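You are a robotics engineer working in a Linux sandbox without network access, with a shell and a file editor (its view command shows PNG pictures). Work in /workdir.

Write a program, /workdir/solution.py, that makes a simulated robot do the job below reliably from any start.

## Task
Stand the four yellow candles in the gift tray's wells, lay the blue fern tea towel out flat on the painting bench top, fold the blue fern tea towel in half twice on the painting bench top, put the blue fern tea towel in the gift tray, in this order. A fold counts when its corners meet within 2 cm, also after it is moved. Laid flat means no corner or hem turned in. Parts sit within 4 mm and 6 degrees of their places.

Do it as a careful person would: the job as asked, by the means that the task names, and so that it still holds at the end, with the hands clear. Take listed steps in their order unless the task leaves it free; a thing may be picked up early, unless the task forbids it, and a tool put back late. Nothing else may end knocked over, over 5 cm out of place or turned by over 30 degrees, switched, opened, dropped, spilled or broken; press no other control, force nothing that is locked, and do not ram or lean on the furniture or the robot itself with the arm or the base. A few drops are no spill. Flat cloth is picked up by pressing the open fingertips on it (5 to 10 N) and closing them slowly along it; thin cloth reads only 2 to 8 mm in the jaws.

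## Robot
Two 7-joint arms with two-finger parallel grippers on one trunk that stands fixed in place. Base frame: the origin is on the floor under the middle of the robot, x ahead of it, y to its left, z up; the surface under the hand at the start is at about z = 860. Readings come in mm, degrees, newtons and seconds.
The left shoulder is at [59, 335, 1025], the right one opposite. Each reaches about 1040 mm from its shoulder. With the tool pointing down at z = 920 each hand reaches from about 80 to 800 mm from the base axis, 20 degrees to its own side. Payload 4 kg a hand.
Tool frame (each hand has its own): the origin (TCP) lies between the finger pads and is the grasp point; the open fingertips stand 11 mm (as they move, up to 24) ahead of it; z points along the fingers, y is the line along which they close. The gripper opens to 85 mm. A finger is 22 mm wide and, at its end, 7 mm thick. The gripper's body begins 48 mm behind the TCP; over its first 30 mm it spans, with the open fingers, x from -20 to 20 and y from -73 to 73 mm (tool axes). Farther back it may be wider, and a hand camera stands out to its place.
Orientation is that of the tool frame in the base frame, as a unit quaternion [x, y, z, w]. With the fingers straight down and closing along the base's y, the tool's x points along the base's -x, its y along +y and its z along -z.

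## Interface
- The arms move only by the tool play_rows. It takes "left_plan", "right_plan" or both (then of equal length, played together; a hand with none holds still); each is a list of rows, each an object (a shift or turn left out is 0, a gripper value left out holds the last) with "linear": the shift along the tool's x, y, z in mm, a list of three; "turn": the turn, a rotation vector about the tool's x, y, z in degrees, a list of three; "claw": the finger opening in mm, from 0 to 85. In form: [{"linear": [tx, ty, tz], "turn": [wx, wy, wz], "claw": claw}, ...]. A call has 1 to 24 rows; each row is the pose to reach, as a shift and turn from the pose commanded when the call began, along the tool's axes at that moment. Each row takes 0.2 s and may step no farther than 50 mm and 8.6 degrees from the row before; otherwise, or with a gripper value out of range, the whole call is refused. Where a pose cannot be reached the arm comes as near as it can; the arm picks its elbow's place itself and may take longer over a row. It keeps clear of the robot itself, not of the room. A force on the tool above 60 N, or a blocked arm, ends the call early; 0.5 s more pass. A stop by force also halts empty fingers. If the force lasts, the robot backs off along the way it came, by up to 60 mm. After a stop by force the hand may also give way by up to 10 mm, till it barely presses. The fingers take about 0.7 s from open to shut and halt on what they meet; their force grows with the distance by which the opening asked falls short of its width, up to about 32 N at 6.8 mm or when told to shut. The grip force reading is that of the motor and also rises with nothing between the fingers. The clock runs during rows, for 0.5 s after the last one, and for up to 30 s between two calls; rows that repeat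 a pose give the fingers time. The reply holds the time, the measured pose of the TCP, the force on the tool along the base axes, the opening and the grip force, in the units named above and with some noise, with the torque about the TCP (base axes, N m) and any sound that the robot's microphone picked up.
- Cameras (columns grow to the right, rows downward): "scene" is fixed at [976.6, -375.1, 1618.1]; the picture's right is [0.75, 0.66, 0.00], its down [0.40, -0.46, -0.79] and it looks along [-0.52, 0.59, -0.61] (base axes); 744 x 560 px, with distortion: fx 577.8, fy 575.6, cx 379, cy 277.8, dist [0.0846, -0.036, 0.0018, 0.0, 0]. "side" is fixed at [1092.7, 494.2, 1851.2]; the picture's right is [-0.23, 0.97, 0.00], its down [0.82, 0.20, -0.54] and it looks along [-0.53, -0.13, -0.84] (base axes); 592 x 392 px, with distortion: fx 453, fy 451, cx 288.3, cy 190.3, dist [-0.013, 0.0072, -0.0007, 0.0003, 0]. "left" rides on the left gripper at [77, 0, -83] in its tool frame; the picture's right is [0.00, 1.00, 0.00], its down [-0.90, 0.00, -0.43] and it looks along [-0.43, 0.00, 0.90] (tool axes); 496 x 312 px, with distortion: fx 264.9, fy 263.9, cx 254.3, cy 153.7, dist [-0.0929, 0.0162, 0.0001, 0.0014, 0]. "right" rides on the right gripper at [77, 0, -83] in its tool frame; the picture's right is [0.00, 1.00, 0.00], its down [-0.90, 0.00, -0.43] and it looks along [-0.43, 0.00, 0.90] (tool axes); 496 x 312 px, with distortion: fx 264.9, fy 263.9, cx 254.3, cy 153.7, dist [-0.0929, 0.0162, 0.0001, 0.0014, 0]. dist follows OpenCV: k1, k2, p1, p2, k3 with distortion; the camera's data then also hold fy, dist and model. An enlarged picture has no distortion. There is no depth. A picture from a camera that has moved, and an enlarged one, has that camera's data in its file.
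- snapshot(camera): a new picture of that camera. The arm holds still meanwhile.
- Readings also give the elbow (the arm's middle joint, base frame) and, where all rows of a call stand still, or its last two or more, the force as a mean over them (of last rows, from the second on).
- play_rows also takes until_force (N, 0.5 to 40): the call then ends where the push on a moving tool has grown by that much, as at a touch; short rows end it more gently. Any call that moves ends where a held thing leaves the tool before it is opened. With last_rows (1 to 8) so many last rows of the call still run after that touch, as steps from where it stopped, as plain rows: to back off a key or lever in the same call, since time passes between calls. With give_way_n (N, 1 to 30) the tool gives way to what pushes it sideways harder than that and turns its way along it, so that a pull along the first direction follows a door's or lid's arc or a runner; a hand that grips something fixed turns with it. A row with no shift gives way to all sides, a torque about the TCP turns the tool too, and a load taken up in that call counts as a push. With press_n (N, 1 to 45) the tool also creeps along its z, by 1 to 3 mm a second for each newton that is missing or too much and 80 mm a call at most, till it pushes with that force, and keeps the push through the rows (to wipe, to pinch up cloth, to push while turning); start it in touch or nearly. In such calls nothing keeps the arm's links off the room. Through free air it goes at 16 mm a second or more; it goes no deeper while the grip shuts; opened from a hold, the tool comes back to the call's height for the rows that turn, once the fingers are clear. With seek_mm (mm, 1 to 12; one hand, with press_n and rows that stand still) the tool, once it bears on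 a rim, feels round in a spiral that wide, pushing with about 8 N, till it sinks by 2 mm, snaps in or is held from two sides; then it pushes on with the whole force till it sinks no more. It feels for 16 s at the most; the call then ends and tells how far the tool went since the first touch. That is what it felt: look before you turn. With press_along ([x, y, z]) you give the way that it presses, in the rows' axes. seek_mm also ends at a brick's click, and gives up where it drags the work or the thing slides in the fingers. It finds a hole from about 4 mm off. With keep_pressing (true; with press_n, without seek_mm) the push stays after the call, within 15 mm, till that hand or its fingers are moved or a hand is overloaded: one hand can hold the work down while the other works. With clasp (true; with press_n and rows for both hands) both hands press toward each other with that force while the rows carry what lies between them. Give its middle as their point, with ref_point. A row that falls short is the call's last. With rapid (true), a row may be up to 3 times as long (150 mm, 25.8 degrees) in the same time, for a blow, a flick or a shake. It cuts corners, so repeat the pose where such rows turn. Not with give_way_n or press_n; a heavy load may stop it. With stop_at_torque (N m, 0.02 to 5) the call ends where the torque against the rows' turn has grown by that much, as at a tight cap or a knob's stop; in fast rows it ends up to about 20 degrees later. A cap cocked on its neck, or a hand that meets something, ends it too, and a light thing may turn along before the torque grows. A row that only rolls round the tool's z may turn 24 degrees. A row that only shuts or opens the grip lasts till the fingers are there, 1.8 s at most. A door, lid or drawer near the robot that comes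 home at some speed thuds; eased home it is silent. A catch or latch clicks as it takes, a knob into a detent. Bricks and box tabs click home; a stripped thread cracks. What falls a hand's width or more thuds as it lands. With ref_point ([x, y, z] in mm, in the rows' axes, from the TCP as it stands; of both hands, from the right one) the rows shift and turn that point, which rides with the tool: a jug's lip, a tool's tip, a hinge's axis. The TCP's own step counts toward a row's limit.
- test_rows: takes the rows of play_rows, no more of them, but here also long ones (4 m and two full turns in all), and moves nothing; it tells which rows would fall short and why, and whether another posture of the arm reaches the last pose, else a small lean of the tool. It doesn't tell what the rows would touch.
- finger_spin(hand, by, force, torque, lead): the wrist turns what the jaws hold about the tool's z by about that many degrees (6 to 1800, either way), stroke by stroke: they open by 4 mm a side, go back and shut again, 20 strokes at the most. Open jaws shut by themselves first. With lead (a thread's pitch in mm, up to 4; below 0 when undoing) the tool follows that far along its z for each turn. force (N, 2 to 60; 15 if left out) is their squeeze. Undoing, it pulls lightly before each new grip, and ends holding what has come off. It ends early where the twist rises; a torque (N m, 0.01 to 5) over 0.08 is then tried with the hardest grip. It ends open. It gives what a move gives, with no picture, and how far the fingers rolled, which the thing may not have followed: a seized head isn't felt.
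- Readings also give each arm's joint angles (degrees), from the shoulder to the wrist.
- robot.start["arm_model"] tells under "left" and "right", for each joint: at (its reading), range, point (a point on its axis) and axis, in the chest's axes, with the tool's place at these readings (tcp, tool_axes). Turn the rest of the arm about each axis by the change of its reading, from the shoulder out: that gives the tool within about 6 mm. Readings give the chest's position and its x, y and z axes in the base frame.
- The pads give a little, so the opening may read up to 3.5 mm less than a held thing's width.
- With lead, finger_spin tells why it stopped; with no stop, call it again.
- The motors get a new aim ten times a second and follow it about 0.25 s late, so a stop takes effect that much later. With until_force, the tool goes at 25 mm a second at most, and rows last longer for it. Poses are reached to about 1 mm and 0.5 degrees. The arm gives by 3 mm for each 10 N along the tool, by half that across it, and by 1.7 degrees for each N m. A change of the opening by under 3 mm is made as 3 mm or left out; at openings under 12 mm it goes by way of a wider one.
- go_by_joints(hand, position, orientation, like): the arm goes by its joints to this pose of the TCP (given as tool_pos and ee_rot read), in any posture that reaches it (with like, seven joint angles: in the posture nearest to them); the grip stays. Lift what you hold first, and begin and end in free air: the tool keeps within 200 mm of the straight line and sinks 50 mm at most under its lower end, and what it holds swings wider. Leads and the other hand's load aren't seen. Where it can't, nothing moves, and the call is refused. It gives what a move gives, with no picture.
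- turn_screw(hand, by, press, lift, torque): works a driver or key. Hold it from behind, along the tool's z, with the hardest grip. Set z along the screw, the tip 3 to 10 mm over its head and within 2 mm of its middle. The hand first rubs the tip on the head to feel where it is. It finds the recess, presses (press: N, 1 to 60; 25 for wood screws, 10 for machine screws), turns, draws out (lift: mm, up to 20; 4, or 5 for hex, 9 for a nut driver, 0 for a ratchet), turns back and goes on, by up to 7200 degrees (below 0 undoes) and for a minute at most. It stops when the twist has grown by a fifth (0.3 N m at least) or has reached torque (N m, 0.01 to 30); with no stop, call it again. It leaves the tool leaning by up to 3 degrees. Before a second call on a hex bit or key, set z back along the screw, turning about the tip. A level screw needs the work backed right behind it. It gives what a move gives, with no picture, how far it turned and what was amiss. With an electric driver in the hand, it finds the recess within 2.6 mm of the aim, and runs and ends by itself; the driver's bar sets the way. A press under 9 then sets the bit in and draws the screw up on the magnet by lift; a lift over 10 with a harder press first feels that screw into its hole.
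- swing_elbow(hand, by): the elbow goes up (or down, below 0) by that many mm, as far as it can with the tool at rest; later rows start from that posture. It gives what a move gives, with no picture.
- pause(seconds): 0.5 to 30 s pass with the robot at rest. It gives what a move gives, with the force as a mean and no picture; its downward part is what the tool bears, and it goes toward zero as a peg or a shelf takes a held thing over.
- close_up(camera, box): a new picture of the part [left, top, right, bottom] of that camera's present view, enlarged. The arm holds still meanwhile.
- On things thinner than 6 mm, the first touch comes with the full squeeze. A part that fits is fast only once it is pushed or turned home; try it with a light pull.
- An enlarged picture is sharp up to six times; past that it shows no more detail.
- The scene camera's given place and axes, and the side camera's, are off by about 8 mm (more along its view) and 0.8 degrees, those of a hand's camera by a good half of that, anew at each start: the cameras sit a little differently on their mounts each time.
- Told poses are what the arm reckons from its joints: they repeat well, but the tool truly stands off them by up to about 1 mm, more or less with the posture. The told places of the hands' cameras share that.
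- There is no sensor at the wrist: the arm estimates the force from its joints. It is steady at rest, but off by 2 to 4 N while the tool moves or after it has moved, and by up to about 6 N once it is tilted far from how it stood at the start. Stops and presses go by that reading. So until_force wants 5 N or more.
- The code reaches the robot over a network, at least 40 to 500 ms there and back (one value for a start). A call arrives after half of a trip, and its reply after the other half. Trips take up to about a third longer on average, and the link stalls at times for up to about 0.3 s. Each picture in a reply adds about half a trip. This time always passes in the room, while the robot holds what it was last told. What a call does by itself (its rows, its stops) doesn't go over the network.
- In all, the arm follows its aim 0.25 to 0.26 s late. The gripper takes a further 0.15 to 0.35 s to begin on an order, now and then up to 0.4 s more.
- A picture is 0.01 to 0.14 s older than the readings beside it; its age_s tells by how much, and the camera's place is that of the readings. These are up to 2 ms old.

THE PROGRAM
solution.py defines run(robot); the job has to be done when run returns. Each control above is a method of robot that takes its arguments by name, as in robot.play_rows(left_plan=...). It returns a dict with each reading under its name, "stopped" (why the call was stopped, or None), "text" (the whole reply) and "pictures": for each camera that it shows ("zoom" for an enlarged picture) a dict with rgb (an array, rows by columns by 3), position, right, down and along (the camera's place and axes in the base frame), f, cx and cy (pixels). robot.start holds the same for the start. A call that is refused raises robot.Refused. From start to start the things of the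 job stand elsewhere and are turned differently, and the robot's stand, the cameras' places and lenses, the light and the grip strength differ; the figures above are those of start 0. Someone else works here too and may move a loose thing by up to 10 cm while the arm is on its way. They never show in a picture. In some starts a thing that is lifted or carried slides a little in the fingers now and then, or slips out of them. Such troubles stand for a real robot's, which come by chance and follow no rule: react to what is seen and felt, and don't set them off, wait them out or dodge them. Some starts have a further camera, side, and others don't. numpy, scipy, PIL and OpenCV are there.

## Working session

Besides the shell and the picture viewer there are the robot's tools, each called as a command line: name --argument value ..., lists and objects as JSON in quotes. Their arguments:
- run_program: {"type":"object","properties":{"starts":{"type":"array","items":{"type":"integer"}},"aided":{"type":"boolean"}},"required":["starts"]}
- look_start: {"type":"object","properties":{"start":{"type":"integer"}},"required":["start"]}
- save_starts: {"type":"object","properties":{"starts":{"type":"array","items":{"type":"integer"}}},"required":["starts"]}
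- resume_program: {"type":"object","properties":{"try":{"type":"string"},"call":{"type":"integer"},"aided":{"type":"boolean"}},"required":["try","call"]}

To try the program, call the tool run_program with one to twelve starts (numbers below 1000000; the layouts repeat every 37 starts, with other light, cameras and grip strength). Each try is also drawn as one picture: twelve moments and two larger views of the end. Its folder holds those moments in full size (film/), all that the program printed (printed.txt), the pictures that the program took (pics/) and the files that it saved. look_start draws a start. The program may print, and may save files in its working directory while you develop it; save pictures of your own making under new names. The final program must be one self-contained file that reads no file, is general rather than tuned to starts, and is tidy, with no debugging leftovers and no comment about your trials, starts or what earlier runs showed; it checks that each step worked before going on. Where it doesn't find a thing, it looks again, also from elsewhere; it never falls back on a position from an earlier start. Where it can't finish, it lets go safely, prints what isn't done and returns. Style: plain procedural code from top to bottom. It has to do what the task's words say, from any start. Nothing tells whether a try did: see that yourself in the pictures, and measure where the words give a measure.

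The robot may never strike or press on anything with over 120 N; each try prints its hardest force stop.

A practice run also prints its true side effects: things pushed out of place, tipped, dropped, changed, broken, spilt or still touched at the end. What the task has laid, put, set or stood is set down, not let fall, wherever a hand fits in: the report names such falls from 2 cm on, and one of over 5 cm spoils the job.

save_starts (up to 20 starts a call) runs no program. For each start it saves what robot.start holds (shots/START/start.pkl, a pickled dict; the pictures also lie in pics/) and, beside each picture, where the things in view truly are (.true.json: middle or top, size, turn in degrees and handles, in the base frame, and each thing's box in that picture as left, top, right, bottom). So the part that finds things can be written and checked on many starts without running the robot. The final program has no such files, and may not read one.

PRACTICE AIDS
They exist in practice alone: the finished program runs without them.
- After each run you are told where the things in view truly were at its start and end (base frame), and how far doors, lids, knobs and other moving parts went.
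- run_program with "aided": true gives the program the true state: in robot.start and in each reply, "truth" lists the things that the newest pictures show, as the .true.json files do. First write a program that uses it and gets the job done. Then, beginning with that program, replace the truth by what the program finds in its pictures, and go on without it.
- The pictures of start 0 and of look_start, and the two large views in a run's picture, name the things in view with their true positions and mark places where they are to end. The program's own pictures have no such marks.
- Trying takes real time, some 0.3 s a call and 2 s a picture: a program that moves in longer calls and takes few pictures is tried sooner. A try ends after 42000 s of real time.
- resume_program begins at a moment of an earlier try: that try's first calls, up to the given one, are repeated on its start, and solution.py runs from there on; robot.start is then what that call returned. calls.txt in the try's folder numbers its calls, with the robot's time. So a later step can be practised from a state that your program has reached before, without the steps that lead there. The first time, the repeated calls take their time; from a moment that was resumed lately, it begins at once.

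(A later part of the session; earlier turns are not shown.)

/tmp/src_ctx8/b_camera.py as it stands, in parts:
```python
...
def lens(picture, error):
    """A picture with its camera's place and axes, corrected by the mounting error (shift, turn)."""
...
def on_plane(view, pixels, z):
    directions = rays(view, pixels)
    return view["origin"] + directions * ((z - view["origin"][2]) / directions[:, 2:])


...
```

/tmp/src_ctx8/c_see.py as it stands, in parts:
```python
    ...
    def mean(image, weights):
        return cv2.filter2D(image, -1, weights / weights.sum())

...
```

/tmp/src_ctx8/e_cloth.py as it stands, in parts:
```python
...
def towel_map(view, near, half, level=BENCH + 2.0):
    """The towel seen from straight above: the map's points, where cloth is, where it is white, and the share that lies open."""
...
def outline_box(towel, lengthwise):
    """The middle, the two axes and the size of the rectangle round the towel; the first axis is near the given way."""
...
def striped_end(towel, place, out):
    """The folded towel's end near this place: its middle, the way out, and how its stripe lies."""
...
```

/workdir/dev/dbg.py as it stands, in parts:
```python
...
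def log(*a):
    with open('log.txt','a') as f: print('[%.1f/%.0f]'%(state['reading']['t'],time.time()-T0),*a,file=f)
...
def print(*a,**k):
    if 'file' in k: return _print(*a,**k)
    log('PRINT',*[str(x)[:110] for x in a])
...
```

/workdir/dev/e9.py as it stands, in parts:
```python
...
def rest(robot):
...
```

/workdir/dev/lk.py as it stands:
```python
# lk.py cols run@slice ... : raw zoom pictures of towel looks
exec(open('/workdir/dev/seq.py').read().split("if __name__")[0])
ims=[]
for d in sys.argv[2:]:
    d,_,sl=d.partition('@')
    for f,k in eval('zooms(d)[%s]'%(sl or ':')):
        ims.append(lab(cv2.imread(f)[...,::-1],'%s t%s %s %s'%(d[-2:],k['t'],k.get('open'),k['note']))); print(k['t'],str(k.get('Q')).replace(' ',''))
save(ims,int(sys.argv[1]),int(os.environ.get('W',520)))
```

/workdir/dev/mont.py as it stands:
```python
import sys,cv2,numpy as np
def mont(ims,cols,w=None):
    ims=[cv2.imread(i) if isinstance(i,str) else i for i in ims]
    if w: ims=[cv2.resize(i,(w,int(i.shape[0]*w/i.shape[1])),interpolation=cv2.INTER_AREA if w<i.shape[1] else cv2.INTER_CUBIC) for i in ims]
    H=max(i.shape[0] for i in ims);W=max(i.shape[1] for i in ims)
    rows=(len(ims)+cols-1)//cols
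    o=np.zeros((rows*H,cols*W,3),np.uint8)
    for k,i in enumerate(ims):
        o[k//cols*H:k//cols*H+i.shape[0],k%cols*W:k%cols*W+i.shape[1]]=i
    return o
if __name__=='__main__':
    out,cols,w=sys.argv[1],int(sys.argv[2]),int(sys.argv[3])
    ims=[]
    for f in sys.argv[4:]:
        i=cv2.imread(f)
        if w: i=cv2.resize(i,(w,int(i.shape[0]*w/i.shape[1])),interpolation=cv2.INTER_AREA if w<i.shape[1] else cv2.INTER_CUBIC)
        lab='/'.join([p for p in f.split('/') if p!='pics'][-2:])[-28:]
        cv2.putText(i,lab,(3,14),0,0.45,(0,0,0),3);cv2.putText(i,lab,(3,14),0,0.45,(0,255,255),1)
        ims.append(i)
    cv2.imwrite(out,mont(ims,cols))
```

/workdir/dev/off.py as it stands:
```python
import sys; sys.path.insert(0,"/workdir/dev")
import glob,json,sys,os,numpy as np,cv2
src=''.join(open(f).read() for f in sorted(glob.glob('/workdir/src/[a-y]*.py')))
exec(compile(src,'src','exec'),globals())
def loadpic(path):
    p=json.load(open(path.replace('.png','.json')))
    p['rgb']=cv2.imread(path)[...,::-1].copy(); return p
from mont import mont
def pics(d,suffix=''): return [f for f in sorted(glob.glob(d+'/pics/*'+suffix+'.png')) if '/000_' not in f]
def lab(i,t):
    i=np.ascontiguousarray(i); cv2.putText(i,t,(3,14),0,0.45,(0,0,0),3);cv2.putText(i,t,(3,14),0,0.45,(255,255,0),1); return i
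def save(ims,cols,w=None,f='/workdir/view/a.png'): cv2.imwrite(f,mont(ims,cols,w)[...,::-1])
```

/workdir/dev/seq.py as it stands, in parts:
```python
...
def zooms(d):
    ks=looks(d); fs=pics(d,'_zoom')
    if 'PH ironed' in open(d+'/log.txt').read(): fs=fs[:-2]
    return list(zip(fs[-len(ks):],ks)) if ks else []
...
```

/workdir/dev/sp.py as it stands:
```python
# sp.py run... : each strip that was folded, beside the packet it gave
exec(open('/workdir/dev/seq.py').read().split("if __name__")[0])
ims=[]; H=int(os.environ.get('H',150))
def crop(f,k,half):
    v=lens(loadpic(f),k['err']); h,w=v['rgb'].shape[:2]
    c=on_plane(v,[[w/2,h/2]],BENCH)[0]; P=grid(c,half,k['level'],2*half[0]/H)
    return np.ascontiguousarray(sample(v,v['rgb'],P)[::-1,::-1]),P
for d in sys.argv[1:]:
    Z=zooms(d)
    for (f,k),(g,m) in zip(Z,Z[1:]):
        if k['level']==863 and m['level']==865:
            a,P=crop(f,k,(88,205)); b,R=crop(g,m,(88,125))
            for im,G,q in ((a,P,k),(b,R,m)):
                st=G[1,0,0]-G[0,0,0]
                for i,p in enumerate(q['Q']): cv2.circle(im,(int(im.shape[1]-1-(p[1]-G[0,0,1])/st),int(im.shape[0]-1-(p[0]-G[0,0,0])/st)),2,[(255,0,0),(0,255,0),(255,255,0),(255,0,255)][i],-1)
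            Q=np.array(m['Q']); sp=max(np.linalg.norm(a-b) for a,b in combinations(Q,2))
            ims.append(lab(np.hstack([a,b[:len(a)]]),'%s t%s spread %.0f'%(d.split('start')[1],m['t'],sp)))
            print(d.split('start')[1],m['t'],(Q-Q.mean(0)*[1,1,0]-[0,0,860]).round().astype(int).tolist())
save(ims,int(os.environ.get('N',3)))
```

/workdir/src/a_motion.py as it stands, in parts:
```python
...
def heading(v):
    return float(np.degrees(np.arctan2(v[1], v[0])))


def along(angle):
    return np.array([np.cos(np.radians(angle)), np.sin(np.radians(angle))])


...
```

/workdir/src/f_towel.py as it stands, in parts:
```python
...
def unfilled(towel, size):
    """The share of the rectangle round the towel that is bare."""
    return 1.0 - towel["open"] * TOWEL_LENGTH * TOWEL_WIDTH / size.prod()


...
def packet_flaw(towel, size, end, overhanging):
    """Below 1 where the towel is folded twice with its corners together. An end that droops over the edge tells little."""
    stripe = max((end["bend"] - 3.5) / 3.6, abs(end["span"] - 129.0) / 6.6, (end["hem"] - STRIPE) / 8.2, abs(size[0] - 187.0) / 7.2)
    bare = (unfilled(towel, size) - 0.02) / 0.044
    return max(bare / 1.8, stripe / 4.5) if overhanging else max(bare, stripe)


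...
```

View /workdir/view/a.png

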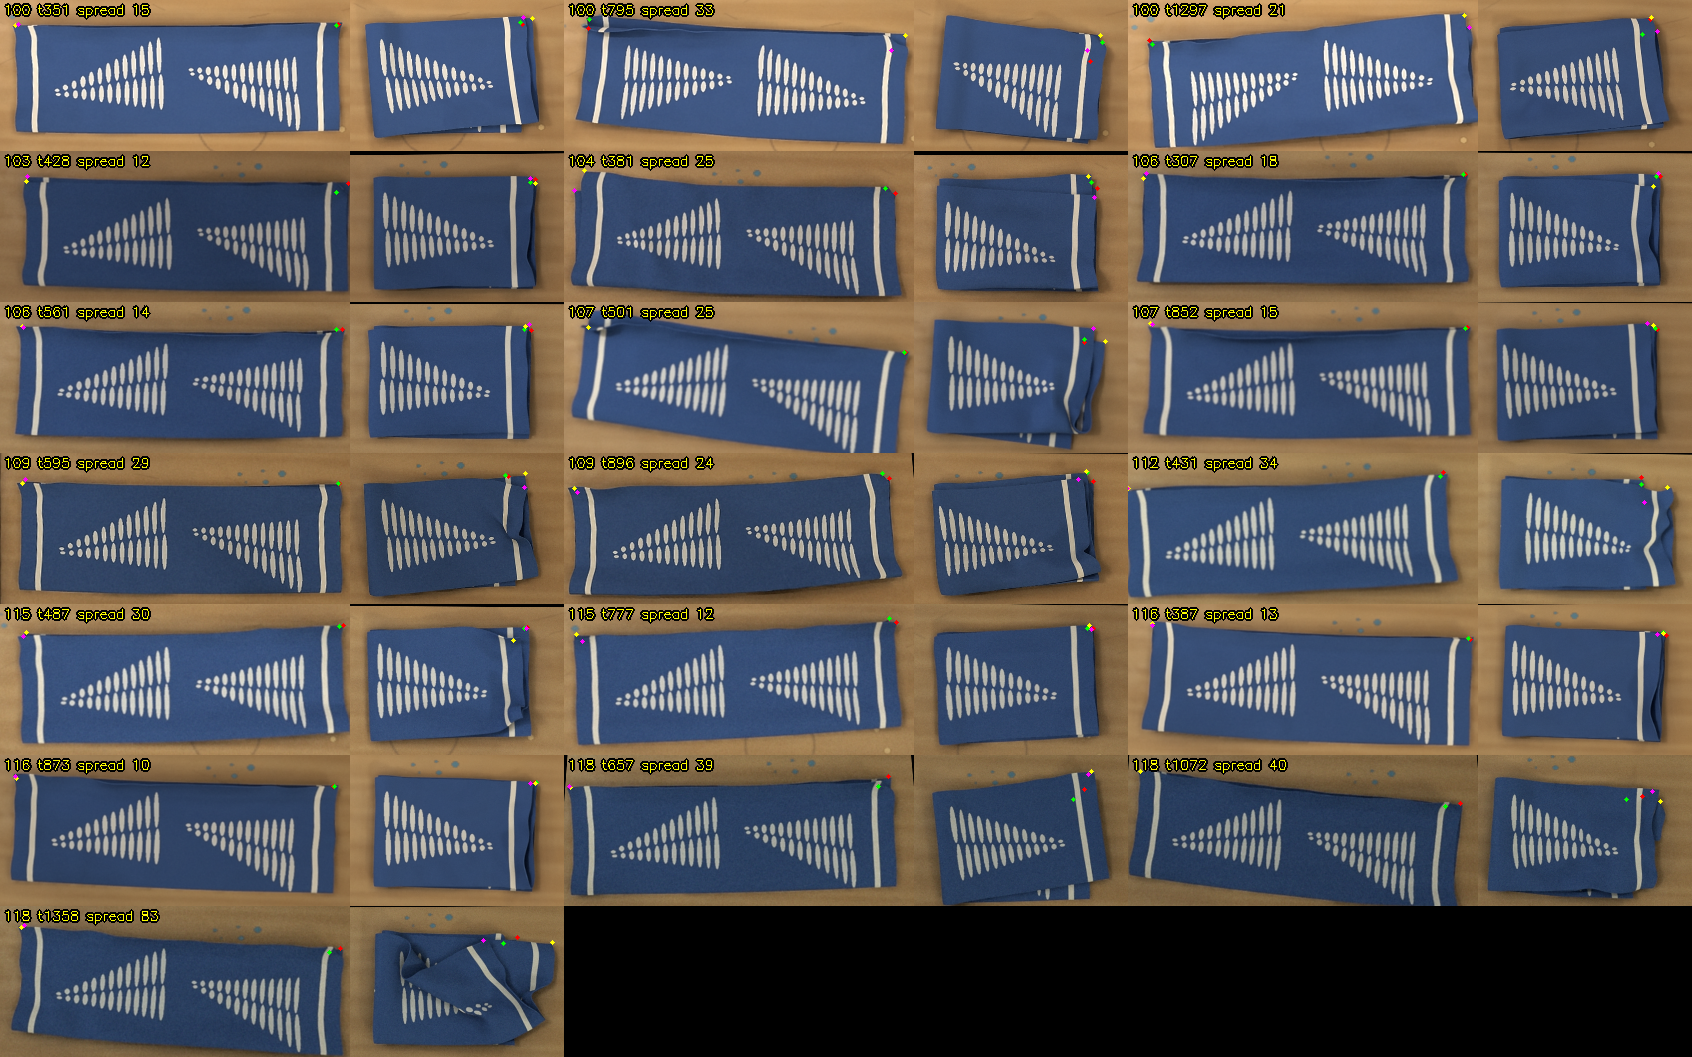

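```bash
cd /workdir; cat > dev/k16.py <<'EOF'
# fold 2: pinch reading against outcome
import sys,re,ast,numpy as np
R=[]
for d in sys.argv[1:]:
    L=open(d+'/log.txt').read().split('\n')
    for i,l in enumerate(L):
        if 'DO fold_across' not in l: continue
        sh=[m for m in L[i:i+6] if ' shut ' in m]
        if not sh: continue
        g=float(re.search(r'gap ([\d.]+)',sh[0]).group(1))
        if g<.5: continue
        q0=[np.array(ast.literal_eval(m[m.index('[[' ):m.index(']]')+2])) for m in L[:i] if ' corners ' in m][-1]
        nx=[np.array(ast.literal_eval(m[m.index('[[' ):m.index(']]')+2])) for m in L[i:] if ' corners ' in m]
        if not nx: continue
        q=nx[0]; o=np.argsort(q0[:,1]); rest,mv=o[:2],o[2:]
        sp=max(np.linalg.norm(a-b) for a in q for b in q)
        p=re.search(r'pinch \{(\w)\w+:\(\[([-\d.]+), ([-\d.]+)',L[i+1])
        fl=[m for m in L[i:] if 'packet_flaw' in m]
        R.append((g,'%s %s %s x%.0f gap %.1f %s spread %3.0f before(%2.0f,%2.0f) restshift %4.0f over %s side %s'%(d[5:8],d.split('start')[1],p.group(1),float(p.group(2)),g,re.search(r'z-?\d+',sh[0]).group(0),sp,np.linalg.norm(q0[rest[0]]-q0[rest[1]]),np.linalg.norm(q0[mv[0]]-q0[mv[1]]),(q[rest,1]-q0[rest,1]).mean(),(q[rest,1].mean()-q[mv,1]).round().astype(int).tolist(),(q[mv,0]-q[rest,0].mean()).round().astype(int).tolist())))
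for g,s in sorted(R): print(s)
EOF
python3 dev/k16.py runs/042* runs/043* runs/050*; W=620 python3 dev/lk.py 2 runs/050_start101@-22:-20 runs/050_start109@-11:-9
```

```text
050 115 l x465 gap 2.5 z2 spread  30 before( 6,12) restshift   12 over [-14, 0] side [-14, 0]
050 112 r x460 gap 2.9 z2 spread  34 before( 9, 5) restshift   30 over [30, 3] side [-7, -25]
043 67 r x467 gap 3.2 z1 spread  29 before(19,10) restshift   12 over [-6, 12] side [0, 14]
050 107 l x560 gap 3.2 z1 spread  25 before( 6,32) restshift   35 over [10, 24] side [16, 0]
050 109 l x475 gap 3.2 z2 spread  29 before( 2,15) restshift   12 over [20, 22] side [-14, 2]
050 104 l x486 gap 3.3 z2 spread  25 before(13,26) restshift   12 over [-6, 0] side [10, -14]
043 62 r x514 gap 3.6 z1 spread  28 before(27, 6) restshift   18 over [4, 8] side [2, 2]
050 118 r x590 gap 3.6 z2 spread  40 before(17,15) restshift    0 over [20, 30] side [8, -4]
050 118 r x590 gap 4.0 z2 spread  83 before(14,17) restshift   20 over [-31, 50] side [0, -2]
050 106 l x515 gap 4.3 z2 spread  18 before( 4,12) restshift    8 over [0, -6] side [3, -12]
043 74 l x422 gap 4.7 z2 spread  14 before(35,11) restshift   -8 over [-2, -2] side [0, -6]
050 115 l x477 gap 4.7 z2 spread  12 before(11,21) restshift   14 over [0, -2] side [-1, 3]
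050 100 l x410 gap 4.8 z2 spread  21 before(16,12) restshift    2 over [-14, -4] side [-11, 6]
042 45 r x568 gap 5.1 z1 spread  12 before( 7,14) restshift   11 over [2, 0] side [3, -7]
043 61 r x531 gap 5.1 z2 spread  13 before( 7,14) restshift   18 over [4, -2] side [2, -4]
043 64 r x567 gap 5.2 z2 spread  12 before(26,14) restshift   10 over [-2, -6] side [4, -2]
050 100 l x438 gap 5.2 z1 spread  33 before(24,11) restshift   -3 over [10, -4] side [0, -22]
050 103 r x474 gap 5.6 z2 spread  12 before(21, 7) restshift   -6 over [-2, 4] side [2, -4]
050 116 r x580 gap 5.6 z2 spread  10 before( 2, 4) restshift    3 over [0, -6] side [-1, -1]
050 118 r x558 gap 5.6 z2 spread  39 before(16,15) restshift    6 over [14, 12] side [27, 23]
043 65 r x440 gap 5.7 z2 spread  19 before(17, 4) restshift   19 over [-4, -12] side [6, 10]
050 106 l x516 gap 5.8 z2 spread  14 before( 8,12) restshift   14 over [2, -3] side [6, 4]
042 53 r x460 gap 5.9 z2 spread   7 before(10, 8) restshift   12 over [-1, 5] side [0, 1]
042 57 l x512 gap 5.9 z2 spread  16 before(15, 4) restshift    2 over [-8, -2] side [4, 6]
050 100 l x416 gap 6.0 z1 spread  15 before( 6, 4) restshift   20 over [2, 12] side [7, 6]
050 107 l x516 gap 6.0 z1 spread  15 before( 6, 5) restshift   12 over [-11, -4] side [6, 4]
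050 109 r x472 gap 6.0 z2 spread  24 before(10,18) restshift    0 over [-14, -4] side [-3, 6]
050 116 r x587 gap 6.0 z2 spread  13 before( 8, 5) restshift    2 over [-2, -8] side [0, 0]
042 51 l x546 gap 6.4 z2 spread  16 before(12, 9) restshift    5 over [6, 14] side [-8, -1]
043 66 r x471 gap 6.4 z2 spread  11 before(16, 6) restshift   15 over [0, -4] side [4, 5]
042 40 r x534 gap 6.5 z2 spread  18 before( 3, 2) restshift    4 over [-3, 7] side [-6, -10]
042 55 r x430 gap 6.5 z2 spread  12 before( 6, 6) restshift    8 over [-6, 2] side [-1, -1]
043 59 r x582 gap 6.7 z2 spread  10 before( 3, 7) restshift   16 over [-2, -6] side [6, 4]
043 63 l x421 gap 6.8 z2 spread  20 before(20, 5) restshift   26 over [16, 18] side [-8, 0]
043 75 r x461 gap 7.3 z1 spread  23 before(19,15) restshift    8 over [-16, 3] side [-2, 10]
043 58 l x476 gap 8.0 z1 spread  15 before( 8,23) restshift   12 over [-6, -6] side [3, -9]
042 56 r x562 gap 8.1 z1 spread  20 before(19, 2) restshift   15 over [10, 18] side [5, 2]
042 43 r x461 gap 8.4 z2 spread   7 before( 9, 7) restshift   10 over [2, 0] side [-2, 0]
042 39 r x466 gap 8.8 z0 spread  12 before( 3, 5) restshift   16 over [-8, 4] side [0, 0]
042 49 r x424 gap 10.0 z2 spread 160 before(18, 5) restshift  -32 over [-158, -2] side [-6, 0]
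971 [[625,-323,864],[634,-318,861],[647,47,861],[631,49,878]]
987 [[625,-318,864],[634,-313,861],[647,54,861],[632,56,878]]
1147 [[531,-177,862],[531,-175,864],[546,192,883],[565,190,861]]
1175 [[530,-173,862],[530,-171,864],[548,200,883],[565,199,861]]
```

View /workdir/view/a.png

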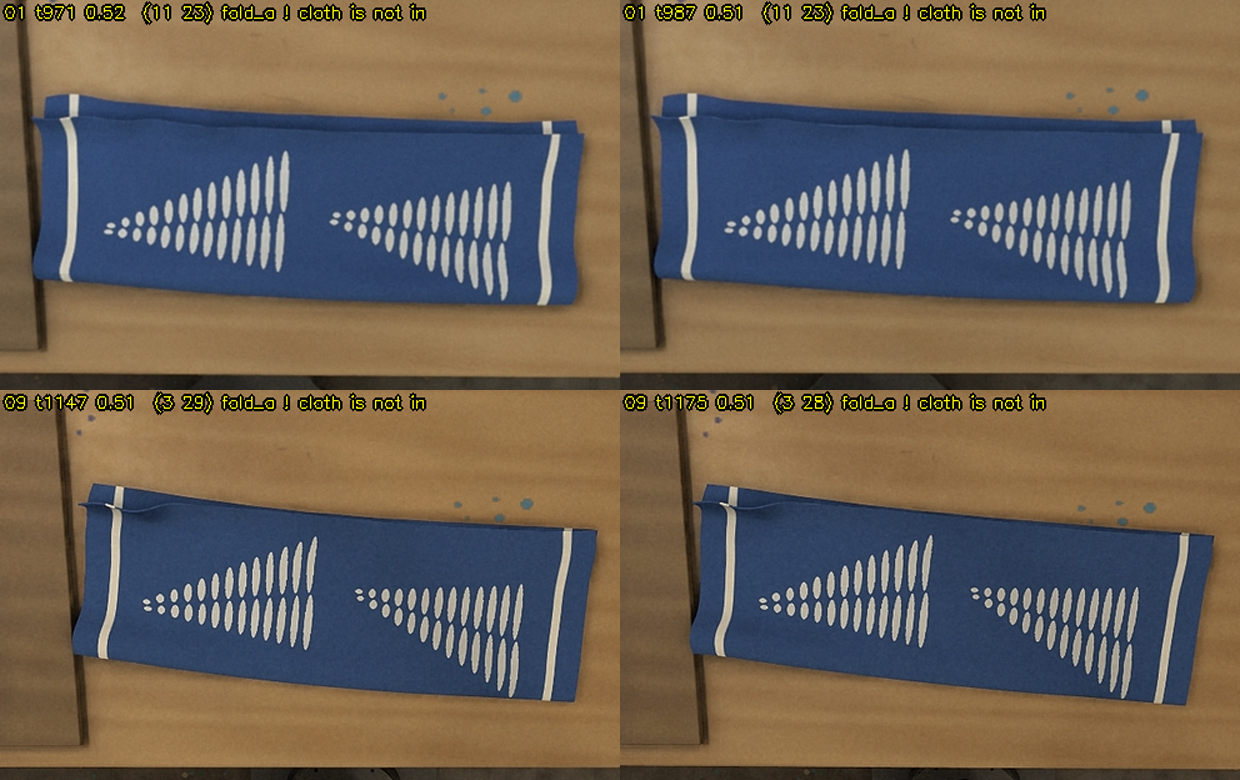

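```bash
cd /workdir; grep -n -A12 "^def fold_across" runs/042_start39/solution.py | grep "pinch\|end =\|point, way"; grep -n -A12 "^def fold_across" runs/037_start34/solution.py | grep "pinch\|end =\|point, way"; python3 dev/k16.py runs/036* runs/037* 2>&1 | tail -20; grep -n close_up runs/050_start112/calls.txt | sed -n 12,20p | tr '\n' ';'; echo; grep -n close_up runs/050_start104/calls.txt | tail -7 | tr '\n' ';'; echo;  grep close_up runs/050_start118/calls.txt | awk '$2>590 && $2<660' | tr '\n' ';'; echo;  grep close_up runs/050_start115/calls.txt | awk '$2>410 && $2<500' | tr '\n' ';'; H=200 N=2 python3 dev/sp.py runs/042_start49 runs/042_start56 runs/043_start63 runs/043_start75
```

```text
1382-    point, way = first["place"] - 14.0 * first["out"], second["out"]
1383-    end = second["place"] - (GATHER + PLEAT + 6.0) * way + [2.0, 0.0]
1387-    pinch(robot, {hand: (*start, -2.5 * first["out"])}, towel)
1389-    end = lay_down(robot, over_arc({hand: start}, {hand: (end, heading(way) - side)}, way, BENCH + 16.0, 120.0, ARC), way, BENCH + 5.0)[hand][0]
1328-    point, way = first["place"] - 14.0 * first["out"], second["out"]
1329-    end = second["place"] - (GATHER + PLEAT) * way
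1333-    pinch(robot, {hand: (*start, -2.5 * first["out"])}, towel)
1335-    end = lay_down(robot, over_arc({hand: start}, {hand: (end, heading(way) - side)}, way, BENCH + 16.0, 120.0, ARC), way, BENCH + 5.0)[hand][0]
036 0 l x528 gap 3.3 z2 spread  59 before( 9,22) restshift  354 over [-42, -52] side [2, -13]
036 24 r x642 gap 3.3 z2 spread  30 before(22,12) restshift  392 over [1, -2] side [2, -16]
037 34 r x559 gap 4.1 z3 spread 180 before(24,62) restshift    4 over [-142, 9] side [70, -28]
036 31 l x539 gap 4.8 z2 spread 116 before(54,11) restshift  364 over [-32, -38] side [42, 46]
037 27 r x567 gap 4.8 z2 spread  30 before(32,17) restshift    0 over [3, 1] side [14, 2]
037 5 r x564 gap 4.8 z2 spread  13 before( 9, 4) restshift    4 over [5, 11] side [-1, -1]
037 21 l x478 gap 5.0 z2 spread  20 before(24,13) restshift   10 over [8, 0] side [8, 8]
037 1 r x477 gap 5.6 z3 spread 226 before( 9, 4) restshift   17 over [17, -203] side [-44, 6]
037 13 r x546 gap 5.7 z1 spread  63 before(58,43) restshift   -2 over [-5, 2] side [32, 6]
036 4 l x565 gap 6.0 z1 spread   7 before( 7, 5) restshift  374 over [4, 0] side [-4, -6]
036 1 r x556 gap 6.3 z2 spread  10 before( 7,14) restshift  390 over [-2, -3] side [-2, -6]
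037 11 r x462 gap 6.5 z2 spread  13 before( 7, 2) restshift   12 over [10, 4] side [-2, 0]
037 31 l x423 gap 7.6 z2 spread  13 before(17,10) restshift    6 over [4, 0] side [-10, -4]
037 24 r x522 gap 7.8 z2 spread  13 before( 8, 5) restshift   11 over [2, 10] side [0, -3]
037 32 l x538 gap 8.9 z2 spread  22 before( 6, 7) restshift    4 over [2, 12] side [-6, -15]
037 1 r x474 gap 33.7 z28 spread 376 before(11, 4) restshift    0 over [-370, -372] side [3, 6]
037 1 r x475 gap 50.5 z32 spread 376 before(11, 5) restshift    0 over [-370, -372] side [3, 7]
037 1 r x476 gap 50.5 z30 spread 368 before( 9, 5) restshift    0 over [-364, -365] side [4, 6]
037 1 r x476 gap 62.0 z22 spread 370 before( 9, 4) restshift    0 over [-366, -367] side [6, 8]
037 1 r x475 gap 62.4 z24 spread 368 before(11, 5) restshift    2 over [-363, -365] side [4, 6]
146:146 335.4 s close_up;155:155 357.8 s close_up;173:173 398.7 s close_up;189:189 432.6 s close_up;192:192 435.9 s close_up;205:205 471.1 s close_up;215:215 494.9 s close_up;225:225 525.5 s close_up;239:239 571.0 s close_up;
130:130 254.2 s close_up;139:139 272.7 s close_up;153:153 310.8 s close_up;171:171 343.4 s close_up;189:189 381.7 s close_up;201:201 411.7 s close_up;216:216 448.4 s close_up;
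286 598.2 s close_up;304 631.0 s close_up;320 657.4 s close_up;323 659.1 s close_up;
219 415.7 s close_up;237 451.3 s close_up;255 487.1 s close_up;258 489.5 s close_up;49 601 [[1, -38, 19], [-4, 118, 8], [8, -42, 7], [-5, -38, 15]]
56 395 [[-3, 4, 1], [-1, 9, 2], [0, -11, 1], [3, -3, 4]]
63 582 [[2, -10, 3], [-6, -7, 7], [2, 10, 1], [3, 7, 7]]
75 487 [[6, 0, 1], [-10, -6, 1], [-4, 13, 8], [8, -6, 2]]
```

```bash
cd /workdir; grep "seen\|uneven\|DO\|taut" runs/050_start118/log.txt | awk -F'[[/]' '$2>200 && $2<600' | sed 's/^\[[0-9.]*\/[0-9]*\]//; s/unevenness ->//; s/draw_taut ->/taut/; s/seen//' | tr -d '\n' | sed 's/ DO smooth/ S\n/g; s/ DO lay/ L\n/g' | tr -s ' ' | cut -c1-170; echo;  grep "seen\|uneven\|DO\|taut\|pinch" runs/050_start114/log.txt | awk -F'[[/]' '$2>440' | sed 's/^\[[0-9.]*\/[0-9]*\]//; s/unevenness ->//; s/draw_taut ->/taut/; s/seen//' | tr -d '\n' | sed 's/ DO smooth/ S\n/g; s/ DO lay/ L\n/g' | tr -s ' ' | cut -c1-230; W=315 python3 dev/lk.py 4 runs/050_start114@9:17 runs/050_start118@3:15 > /dev/null
```

```text
 [([538, -381], 0.99), ([562, 55], 0.9), ([441, -77], 0.54), ([741, -266], 0.54)] L
 taut 328.23 [([479, -319], 1.0), ([738, 53], 1.0), ([490, 51], 0.93), ([720, -316], 0.74)] 20.81 76.72 S
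 [([479, -317], 1.0), ([742, 55], 1.0), ([493, 51], 0.91), ([722, -317], 0.71)] 26.96 85.83 S
 [([483, -322], 1.0), ([743, 51], 1.0), ([496, 46], 0.93), ([724, -324], 0.68)] 21.43 97.20 L
 taut 328.73 [([519, 92], 1.0), ([739, -305], 1.0), ([490, -277], 0.84)] L
 taut 329.67 [([475, 28], 1.0), ([501, -347], 1.0), ([725, 50], 1.0), ([754, -299], 0.65)] 11.51 105.11 S
 [([476, 29], 1.0), ([502, -344], 1.0), ([724, 55], 1.0), ([754, -306], 0.64)] 11.42 109.26 S
 [([475, 29], 1.0), ([505, -342], 1.0), ([723, 57], 1.0), ([756, -302], 0.66)] 11.32 102.46 L
 taut 332.67 [([513, 80], 1.0), ([737, -319], 1.0), ([490, -291], 0.89), ([756, 52], 0.89)] 32.80 32.81 S
 [([514, 81], 1.0), ([738, -319], 1.0), ([758, 58], 0.91), ([493, -291], 0.86)] 42.81 28.12 S
 [([514, 83], 1.0), ([737, -319], 0.99), ([758, 58], 0.97), ([491, -288], 0.87)] 40.29 12.41 L
 taut 328.28 [([493, 49], 1.0), ([502, -330], 1.0), ([739, 58], 1.0), ([759, -300], 0.61)] 18.37 116.41 S
 [([495, 41], 1.0), ([513, -335], 1.0), ([741, 60], 1.0), ([761, -309], 0.75)] 11.47 74.31 S
 [([495, 41], 1.0), ([514, -334], 1.0), ([741, 61], 1.0), ([762, -309], 0.76)] 11.63 71.43 L
 taut 335.64 [([480, 51], 1.0), ([730, 58], 1.0), ([742, -317], 1.0), ([493, -315], 0.84)] 48.88 8.30 S
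 [([480, 57], 1.0), ([731, 57], 1.0), ([741, -317], 1.0), ([490, -315], 0.96)] 10.71 7.16 DO fold_lengthwise

 [([527, -140], 1.0), ([697, -542], 1.0), ([450, -491], 0.93), ([713, -233], 0.53)] L
 pinch {left:([536.6, -164.0],79.94),right:([467.6, -471.8],-99.45)} taut 330.81 [([440, -216], 1.0), ([464, -587], 1.0), ([687, -201], 1.0)] L
 pinch {left:([455.3, -236.6],-85.80),right:([476.6, -564.1],-86.12)} taut 330.68 [([441, -186], 1.0), ([687, -560], 1.0), ([683, -191], 1.0), ([439, -546], 0.5)] L
 pinch {left:([454.8, -208.3],88.69),right:([453.9, -520.3],-91.51)} taut 313.19 [([448, -213], 1.0), ([468, -589], 1.0), ([697, -203], 0.97)] L
 pinch {left:([462.7, -234.5],92.94),right:([479.7, -565.0],-82.95)} taut 331.02 [([460, -183], 1.0), ([689, -573], 1.0), ([698, -204], 1.0), ([436, -543], 0.63)] 110.19 21.68 S
 [([449, -198], 1.0), ([678, -590], 1.0), ([687, -216], 1.0), ([424, -558], 0.58)] L
 pinch {left:([460.7, -221.5],83.96),right:([442.3, -537.1],-96.88)} taut 321.01 [([443, -217], 1.0), ([470, -590], 1.0), ([690, -198], 1.0), ([717, -547], 0.47)] L
 pinch {left:([458.9, -237.8],-85.60),right:([480.2, -566.6],-81.84)} taut 330.80 [([459, -174], 1.0), ([686, -566], 0.98), ([696, -195], 0.97), ([435, -528], 0.46)] L
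 pinch {left:([471.3, -196.9],84.68),right:([450.6, -503.8],-92.28)} taut 308.09 [([442, -238], 1.0), ([503, -610], 1.0), ([687, -196], 1.0), ([735, -556], 0.98)] 20.05 20.05 S
```

View /workdir/view/a.png

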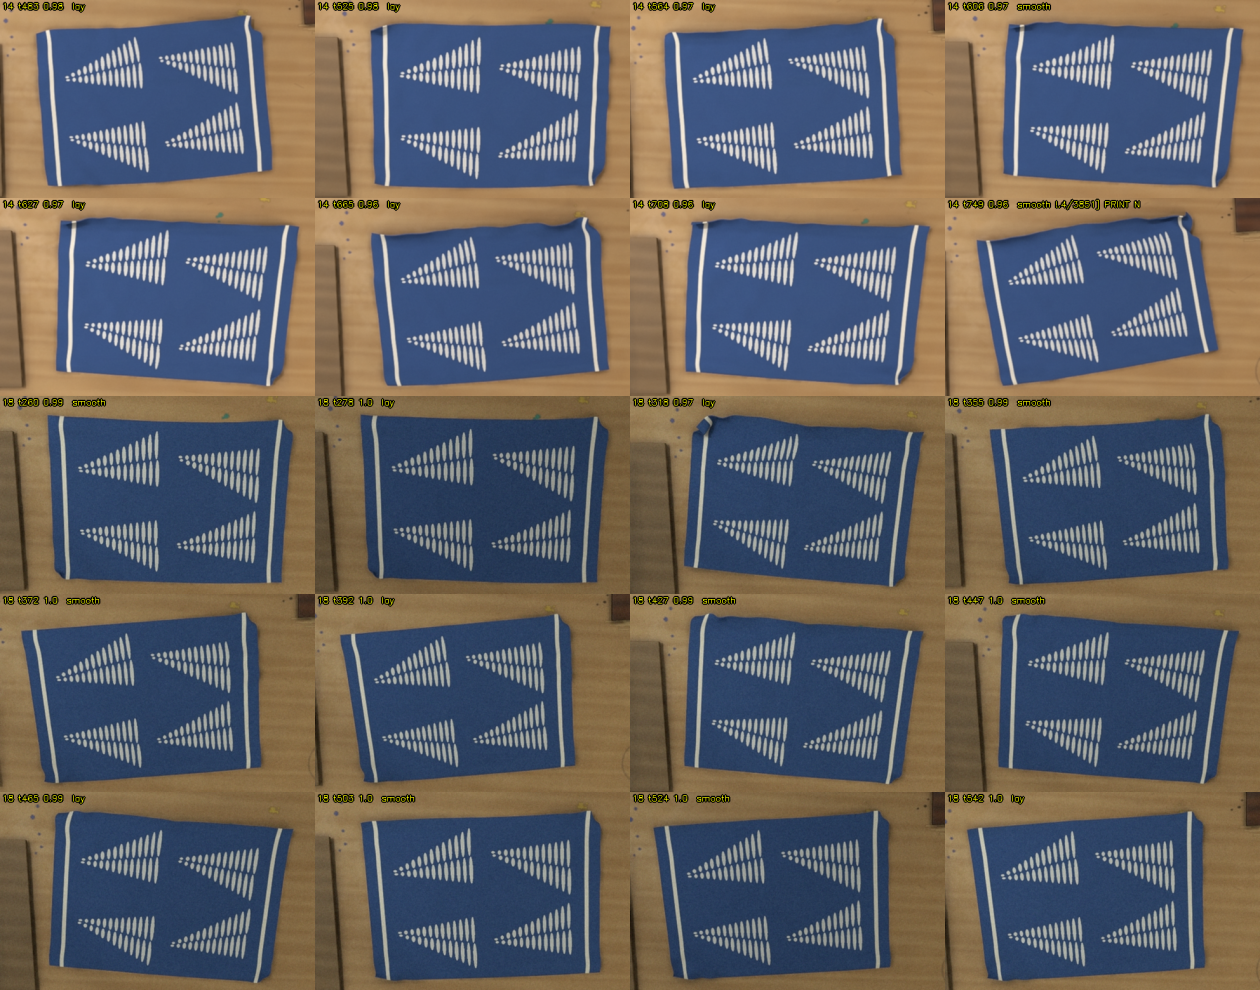

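```bash
cd /workdir; cat > dev/pk.py <<'EOF'
# pk.py : cache the maps of all logged strips and packets with their true corners
exec(open('/workdir/dev/seq.py').read().split("if __name__")[0])
import pickle
F='/workdir/dev/packets.pkl'; DB=pickle.load(open(F,'rb')) if os.path.exists(F) else {}
for d in sys.argv[1:]:
    Z=zooms(d)
    for i,(f,k) in enumerate(Z):
        if k.get('level',862)==862 or 'Q' not in k or (d,k['t']) in DB: continue
        if k['level']==863 and Z[i-1][1]['level']==863: continue
        kind={863:'strip',878:'tray'}.get(k['level'],'packet' if Z[i-1][1]['level']==863 else 'edge')
        DB[d,k['t']]=dict(kind=kind,f=f,err=k['err'],level=k['level'],Q=np.array(k['Q'],float),note=k['note'])
pickle.dump(DB,open(F,'wb')); print(len(DB))
EOF
python3 dev/pk.py runs/037* runs/042* runs/043* runs/050*; cat > dev/pkl.py <<'EOF'
exec(open('/workdir/dev/off.py').read())
import pickle
DB=pickle.load(open('/workdir/dev/packets.pkl','rb'))
def load(e,half=135.):
    v=lens(loadpic(e['f']),e['err']); H,W=v['rgb'].shape[:2]; c=on_plane(v,[[W/2,H/2]],e['level'])[0][:2]
    return v,towel_map(v,c,np.zeros(2)+half,e['level'])
def spread(Q): return max(np.linalg.norm(a-b) for a,b in combinations(Q,2))
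def name(k): return '%s_%s@%s'%(k[0][5:8],k[0].split('start')[1],k[1])
EOF
cat > dev/k17.py <<'EOF'
exec(open('/workdir/dev/pkl.py').read())
R=[]
for k,e in DB.items():
    if e['kind'] not in sys.argv[1:] or spread(e['Q'])>45: continue
    v,t=load(e); way=along(180.) if e['kind']=='tray' else along(-90.)
    near,(way,_),size=outline_box(t,way); end=striped_end(t,near+size[0]/2*way,way)
    ax=np.array([end['out'],along(heading(end['out'])+90)]); u=(e['Q'][:,:2]-end['place'])@ax.T
    R.append((spread(e['Q']),'%-13s %s sp %2.0f al %2.0f ac %2.0f z %2.0f | size %3.0f %3.0f span %3.0f hem %2.0f bend %4.1f bare %.3f f %.2f'%(name(k),e['kind'][0],spread(e['Q']),*np.ptp(u,axis=0),np.ptp(e['Q'][:,2]),*size,end['span'],end['hem'],end['bend'],unfilled(t,size),packet_flaw(t,size,end,False))))
for _,s in sorted(R): print(s)
EOF
python3 dev/k17.py packet tray
```

```text
205
042_53@652    t sp  6 al  4 ac  4 z  6 | size 190 133 span 128 hem 22 bend  3.9 bare 0.036 f 0.36
042_53@554    p sp  7 al  6 ac  2 z  6 | size 193 130 span 129 hem 23 bend  3.6 bare 0.014 f 0.85
050_116@975   t sp  7 al  3 ac  3 z  6 | size 188 132 span 128 hem 22 bend  4.0 bare 0.028 f 0.18
042_43@659    p sp  7 al  3 ac  3 z  7 | size 192 131 span 129 hem 23 bend  3.8 bare 0.021 f 0.73
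043_59@344    p sp 10 al  7 ac  6 z  6 | size 189 135 span 132 hem 24 bend  4.4 bare 0.034 f 0.53
043_59@442    t sp 10 al  3 ac  8 z  6 | size 188 132 span 131 hem 22 bend  4.2 bare 0.005 f 0.35
050_116@873   p sp 10 al  7 ac  1 z  8 | size 190 131 span 128 hem 25 bend  4.0 bare 0.022 f 0.55
037_24@415    t sp 11 al  9 ac  2 z 10 | size 191 133 span 128 hem 25 bend  4.0 bare 0.035 f 0.62
042_45@606    t sp 11 al  5 ac  6 z  9 | size 190 132 span 127 hem 22 bend  3.9 bare 0.034 f 0.45
042_43@729    t sp 11 al  8 ac  7 z  5 | size 193 132 span 123 hem 22 bend  4.0 bare 0.036 f 0.98
043_66@422    p sp 11 al  7 ac  6 z  8 | size 188 131 span 130 hem 25 bend  3.6 bare 0.002 f 0.53
042_39@688    t sp 11 al 10 ac  2 z  7 | size 189 131 span 128 hem 26 bend  4.2 bare 0.022 f 0.61
050_115@777   p sp 12 al  7 ac  4 z 11 | size 188 132 span 131 hem 22 bend  3.9 bare 0.017 f 0.24
042_39@594    p sp 12 al 11 ac  1 z  7 | size 189 130 span 129 hem 26 bend  4.1 bare 0.010 f 0.72
043_64@760    p sp 12 al  6 ac  7 z 10 | size 188 132 span 130 hem 24 bend  4.2 bare 0.013 f 0.42
050_115@847   t sp 12 al  7 ac  6 z 10 | size 191 133 span 131 hem 23 bend  3.8 bare 0.025 f 0.56
050_103@428   p sp 12 al  6 ac  6 z 11 | size 190 132 span 131 hem 24 bend  4.0 bare 0.016 f 0.48
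037_11@336    t sp 12 al 12 ac  3 z  8 | size 191 135 span 129 hem 25 bend  4.2 bare 0.040 f 0.59
042_45@503    p sp 12 al  3 ac 10 z  8 | size 190 129 span 126 hem 24 bend  4.2 bare 0.009 f 0.42
042_55@558    p sp 12 al  8 ac  2 z 10 | size 192 132 span 131 hem 25 bend  4.2 bare 0.019 f 0.71
043_58@455    t sp 12 al  9 ac  8 z 11 | size 190 133 span 131 hem 26 bend  4.4 bare 0.032 f 0.70
043_61@677    t sp 13 al  6 ac  6 z 12 | size 190 132 span 129 hem 23 bend  4.8 bare 0.021 f 0.45
037_31@540    p sp 13 al  7 ac 11 z 11 | size 190 134 span 134 hem 22 bend  3.5 bare 0.015 f 0.72
037_24@312    p sp 13 al 11 ac  4 z 10 | size 193 131 span 126 hem 25 bend  4.1 bare 0.031 f 0.77
043_66@489    t sp 13 al  8 ac  6 z  8 | size 191 133 span 133 hem 26 bend  3.9 bare 0.017 f 0.62
050_116@387   p sp 13 al 10 ac  3 z  8 | size 188 131 span 128 hem 25 bend  4.1 bare 0.020 f 0.61
043_61@608    p sp 13 al  6 ac  6 z 12 | size 191 131 span 130 hem 24 bend  5.1 bare 0.018 f 0.59
050_116@485   t sp 13 al 11 ac  3 z  7 | size 189 131 span 129 hem 29 bend  3.9 bare 0.030 f 1.02
037_11@257    p sp 13 al 13 ac  3 z  8 | size 193 134 span 128 hem 24 bend  4.1 bare 0.038 f 0.78
037_5@261     p sp 13 al 13 ac  3 z  4 | size 193 131 span 128 hem 24 bend  3.5 bare 0.024 f 0.79
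037_31@614    t sp 13 al  8 ac  9 z 12 | size 193 134 span 133 hem 23 bend  3.7 bare 0.030 f 0.81
042_57@498    t sp 13 al  4 ac 10 z  9 | size 191 133 span 131 hem 21 bend  5.9 bare 0.018 f 0.67
050_103@496   t sp 14 al  5 ac  9 z 12 | size 190 134 span 131 hem 23 bend  4.3 bare 0.028 f 0.44
037_5@355     t sp 14 al 12 ac 10 z  3 | size 190 135 span 135 hem 24 bend  7.6 bare 0.029 f 1.14
043_74@624    p sp 14 al  4 ac 13 z  6 | size 193 132 span 129 hem 23 bend  5.5 bare 0.024 f 0.77
050_106@561   p sp 14 al  8 ac  6 z 13 | size 190 131 span 131 hem 25 bend  3.9 bare 0.006 f 0.49
050_100@351   p sp 15 al 14 ac  8 z  4 | size 198 135 span 127 hem 28 bend  4.2 bare 0.038 f 1.52
050_107@852   p sp 15 al 12 ac  8 z  6 | size 188 134 span 134 hem 26 bend  3.9 bare 0.022 f 0.82
043_58@381    p sp 15 al  7 ac 12 z 11 | size 187 133 span 133 hem 25 bend  5.8 bare 0.019 f 0.63
042_51@440    t sp 16 al 15 ac  5 z  4 | size 193 134 span 128 hem 22 bend  3.8 bare 0.029 f 0.78
042_51@369    p sp 16 al 15 ac  8 z 12 | size 195 133 span 122 hem 22 bend  8.7 bare 0.055 f 1.44
042_57@427    p sp 16 al 11 ac 10 z  8 | size 190 132 span 132 hem 27 bend  4.9 bare 0.023 f 0.82
042_40@841    p sp 18 al 10 ac  9 z 14 | size 195 132 span 131 hem 26 bend  3.9 bare 0.043 f 1.14
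050_107@921   t sp 18 al 11 ac 10 z 10 | size 189 134 span 134 hem 26 bend  3.8 bare 0.026 f 0.76
050_106@307   p sp 18 al  8 ac 15 z 11 | size 188 131 span 130 hem 26 bend  7.7 bare 0.004 f 1.16
050_106@625   t sp 19 al  9 ac  9 z 14 | size 192 134 span 134 hem 25 bend  4.6 bare 0.024 f 0.73
043_65@628    p sp 19 al 12 ac 14 z  9 | size 190 134 span 134 hem 24 bend  4.5 bare 0.036 f 0.73
043_65@692    t sp 19 al 12 ac 14 z 11 | size 190 134 span 133 hem 24 bend  3.9 bare 0.034 f 0.56
037_21@338    p sp 20 al 10 ac 16 z 16 | size 194 133 span 129 hem 24 bend  6.5 bare 0.035 f 1.03
042_56@395    p sp 20 al 20 ac  6 z  3 | size 196 134 span 128 hem 26 bend  4.3 bare 0.031 f 1.29
043_63@582    p sp 20 al 20 ac 10 z  6 | size 195 134 span 126 hem 22 bend  6.2 bare 0.041 f 1.11
043_63@657    t sp 21 al 21 ac  7 z  4 | size 196 133 span 125 hem 21 bend  4.8 bare 0.042 f 1.18
042_56@483    t sp 21 al 21 ac  7 z  3 | size 196 133 span 129 hem 25 bend  3.9 bare 0.025 f 1.27
037_32@461    t sp 21 al 16 ac 14 z  9 | size 193 136 span 133 hem 25 bend  7.8 bare 0.047 f 1.19
050_100@1297  p sp 21 al 17 ac 18 z  6 | size 196 132 span 130 hem 24 bend  5.2 bare 0.042 f 1.29
037_21@421    t sp 22 al 11 ac 18 z 16 | size 194 134 span 130 hem 23 bend  4.4 bare 0.038 f 1.01
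037_32@386    p sp 22 al 15 ac 16 z 10 | size 192 135 span 134 hem 25 bend  5.5 bare 0.034 f 0.72
050_104@448   t sp 22 al 10 ac 21 z 12 | size 189 134 span 134 hem 26 bend  4.2 bare 0.020 f 0.72
043_75@487    p sp 23 al 20 ac 18 z  7 | size 193 141 span 132 hem 21 bend  6.5 bare 0.094 f 1.69
050_109@896   p sp 24 al 18 ac 12 z 16 | size 192 137 span 127 hem 27 bend  6.7 bare 0.087 f 1.52
050_104@381   p sp 25 al 10 ac 24 z 11 | size 189 136 span 134 hem 24 bend  5.3 bare 0.037 f 0.73
050_107@501   p sp 25 al 25 ac 18 z  6 | size 202 143 span 103 hem 32 bend  8.5 bare 0.088 f 3.92
042_55@631    t sp 26 al  8 ac 18 z 17 | size 187 132 span 130 hem 23 bend  4.2 bare 0.027 f 0.35
043_62@425    p sp 28 al  9 ac 27 z 12 | size 198 135 span 129 hem 28 bend  9.2 bare 0.046 f 1.57
037_27@311    t sp 28 al  6 ac 27 z  7 | size 194 139 span 138 hem 24 bend  9.6 bare 0.060 f 1.71
050_109@595   p sp 29 al 24 ac 17 z 13 | size 199 132 span 121 hem 22 bend  8.0 bare 0.056 f 1.64
043_67@550    p sp 29 al 23 ac 14 z 17 | size 197 133 span 128 hem 24 bend  8.1 bare 0.044 f 1.36
043_75@535    t sp 29 al 25 ac 20 z  6 | size 193 133 span 130 hem 21 bend  7.1 bare 0.045 f 1.00
037_27@214    p sp 30 al 10 ac 28 z 10 | size 199 141 span 139 hem 24 bend  9.4 bare 0.085 f 1.71
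050_115@487   p sp 30 al 17 ac 14 z 23 | size 191 130 span 127 hem 26 bend  9.2 bare 0.022 f 1.58
050_100@795   p sp 33 al 17 ac 31 z  4 | size 191 134 span 127 hem 21 bend  7.9 bare 0.044 f 1.22
050_112@431   p sp 34 al 30 ac 29 z 10 | size 206 132 span 111 hem 22 bend  8.7 bare 0.051 f 2.69
050_118@657   p sp 39 al 26 ac 30 z 19 | size 197 148 span 129 hem 22 bend  3.6 bare 0.089 f 1.56
050_118@1072  p sp 40 al 40 ac 12 z 19 | size 202 134 span 119 hem 26 bend  4.9 bare 0.058 f 2.08
```

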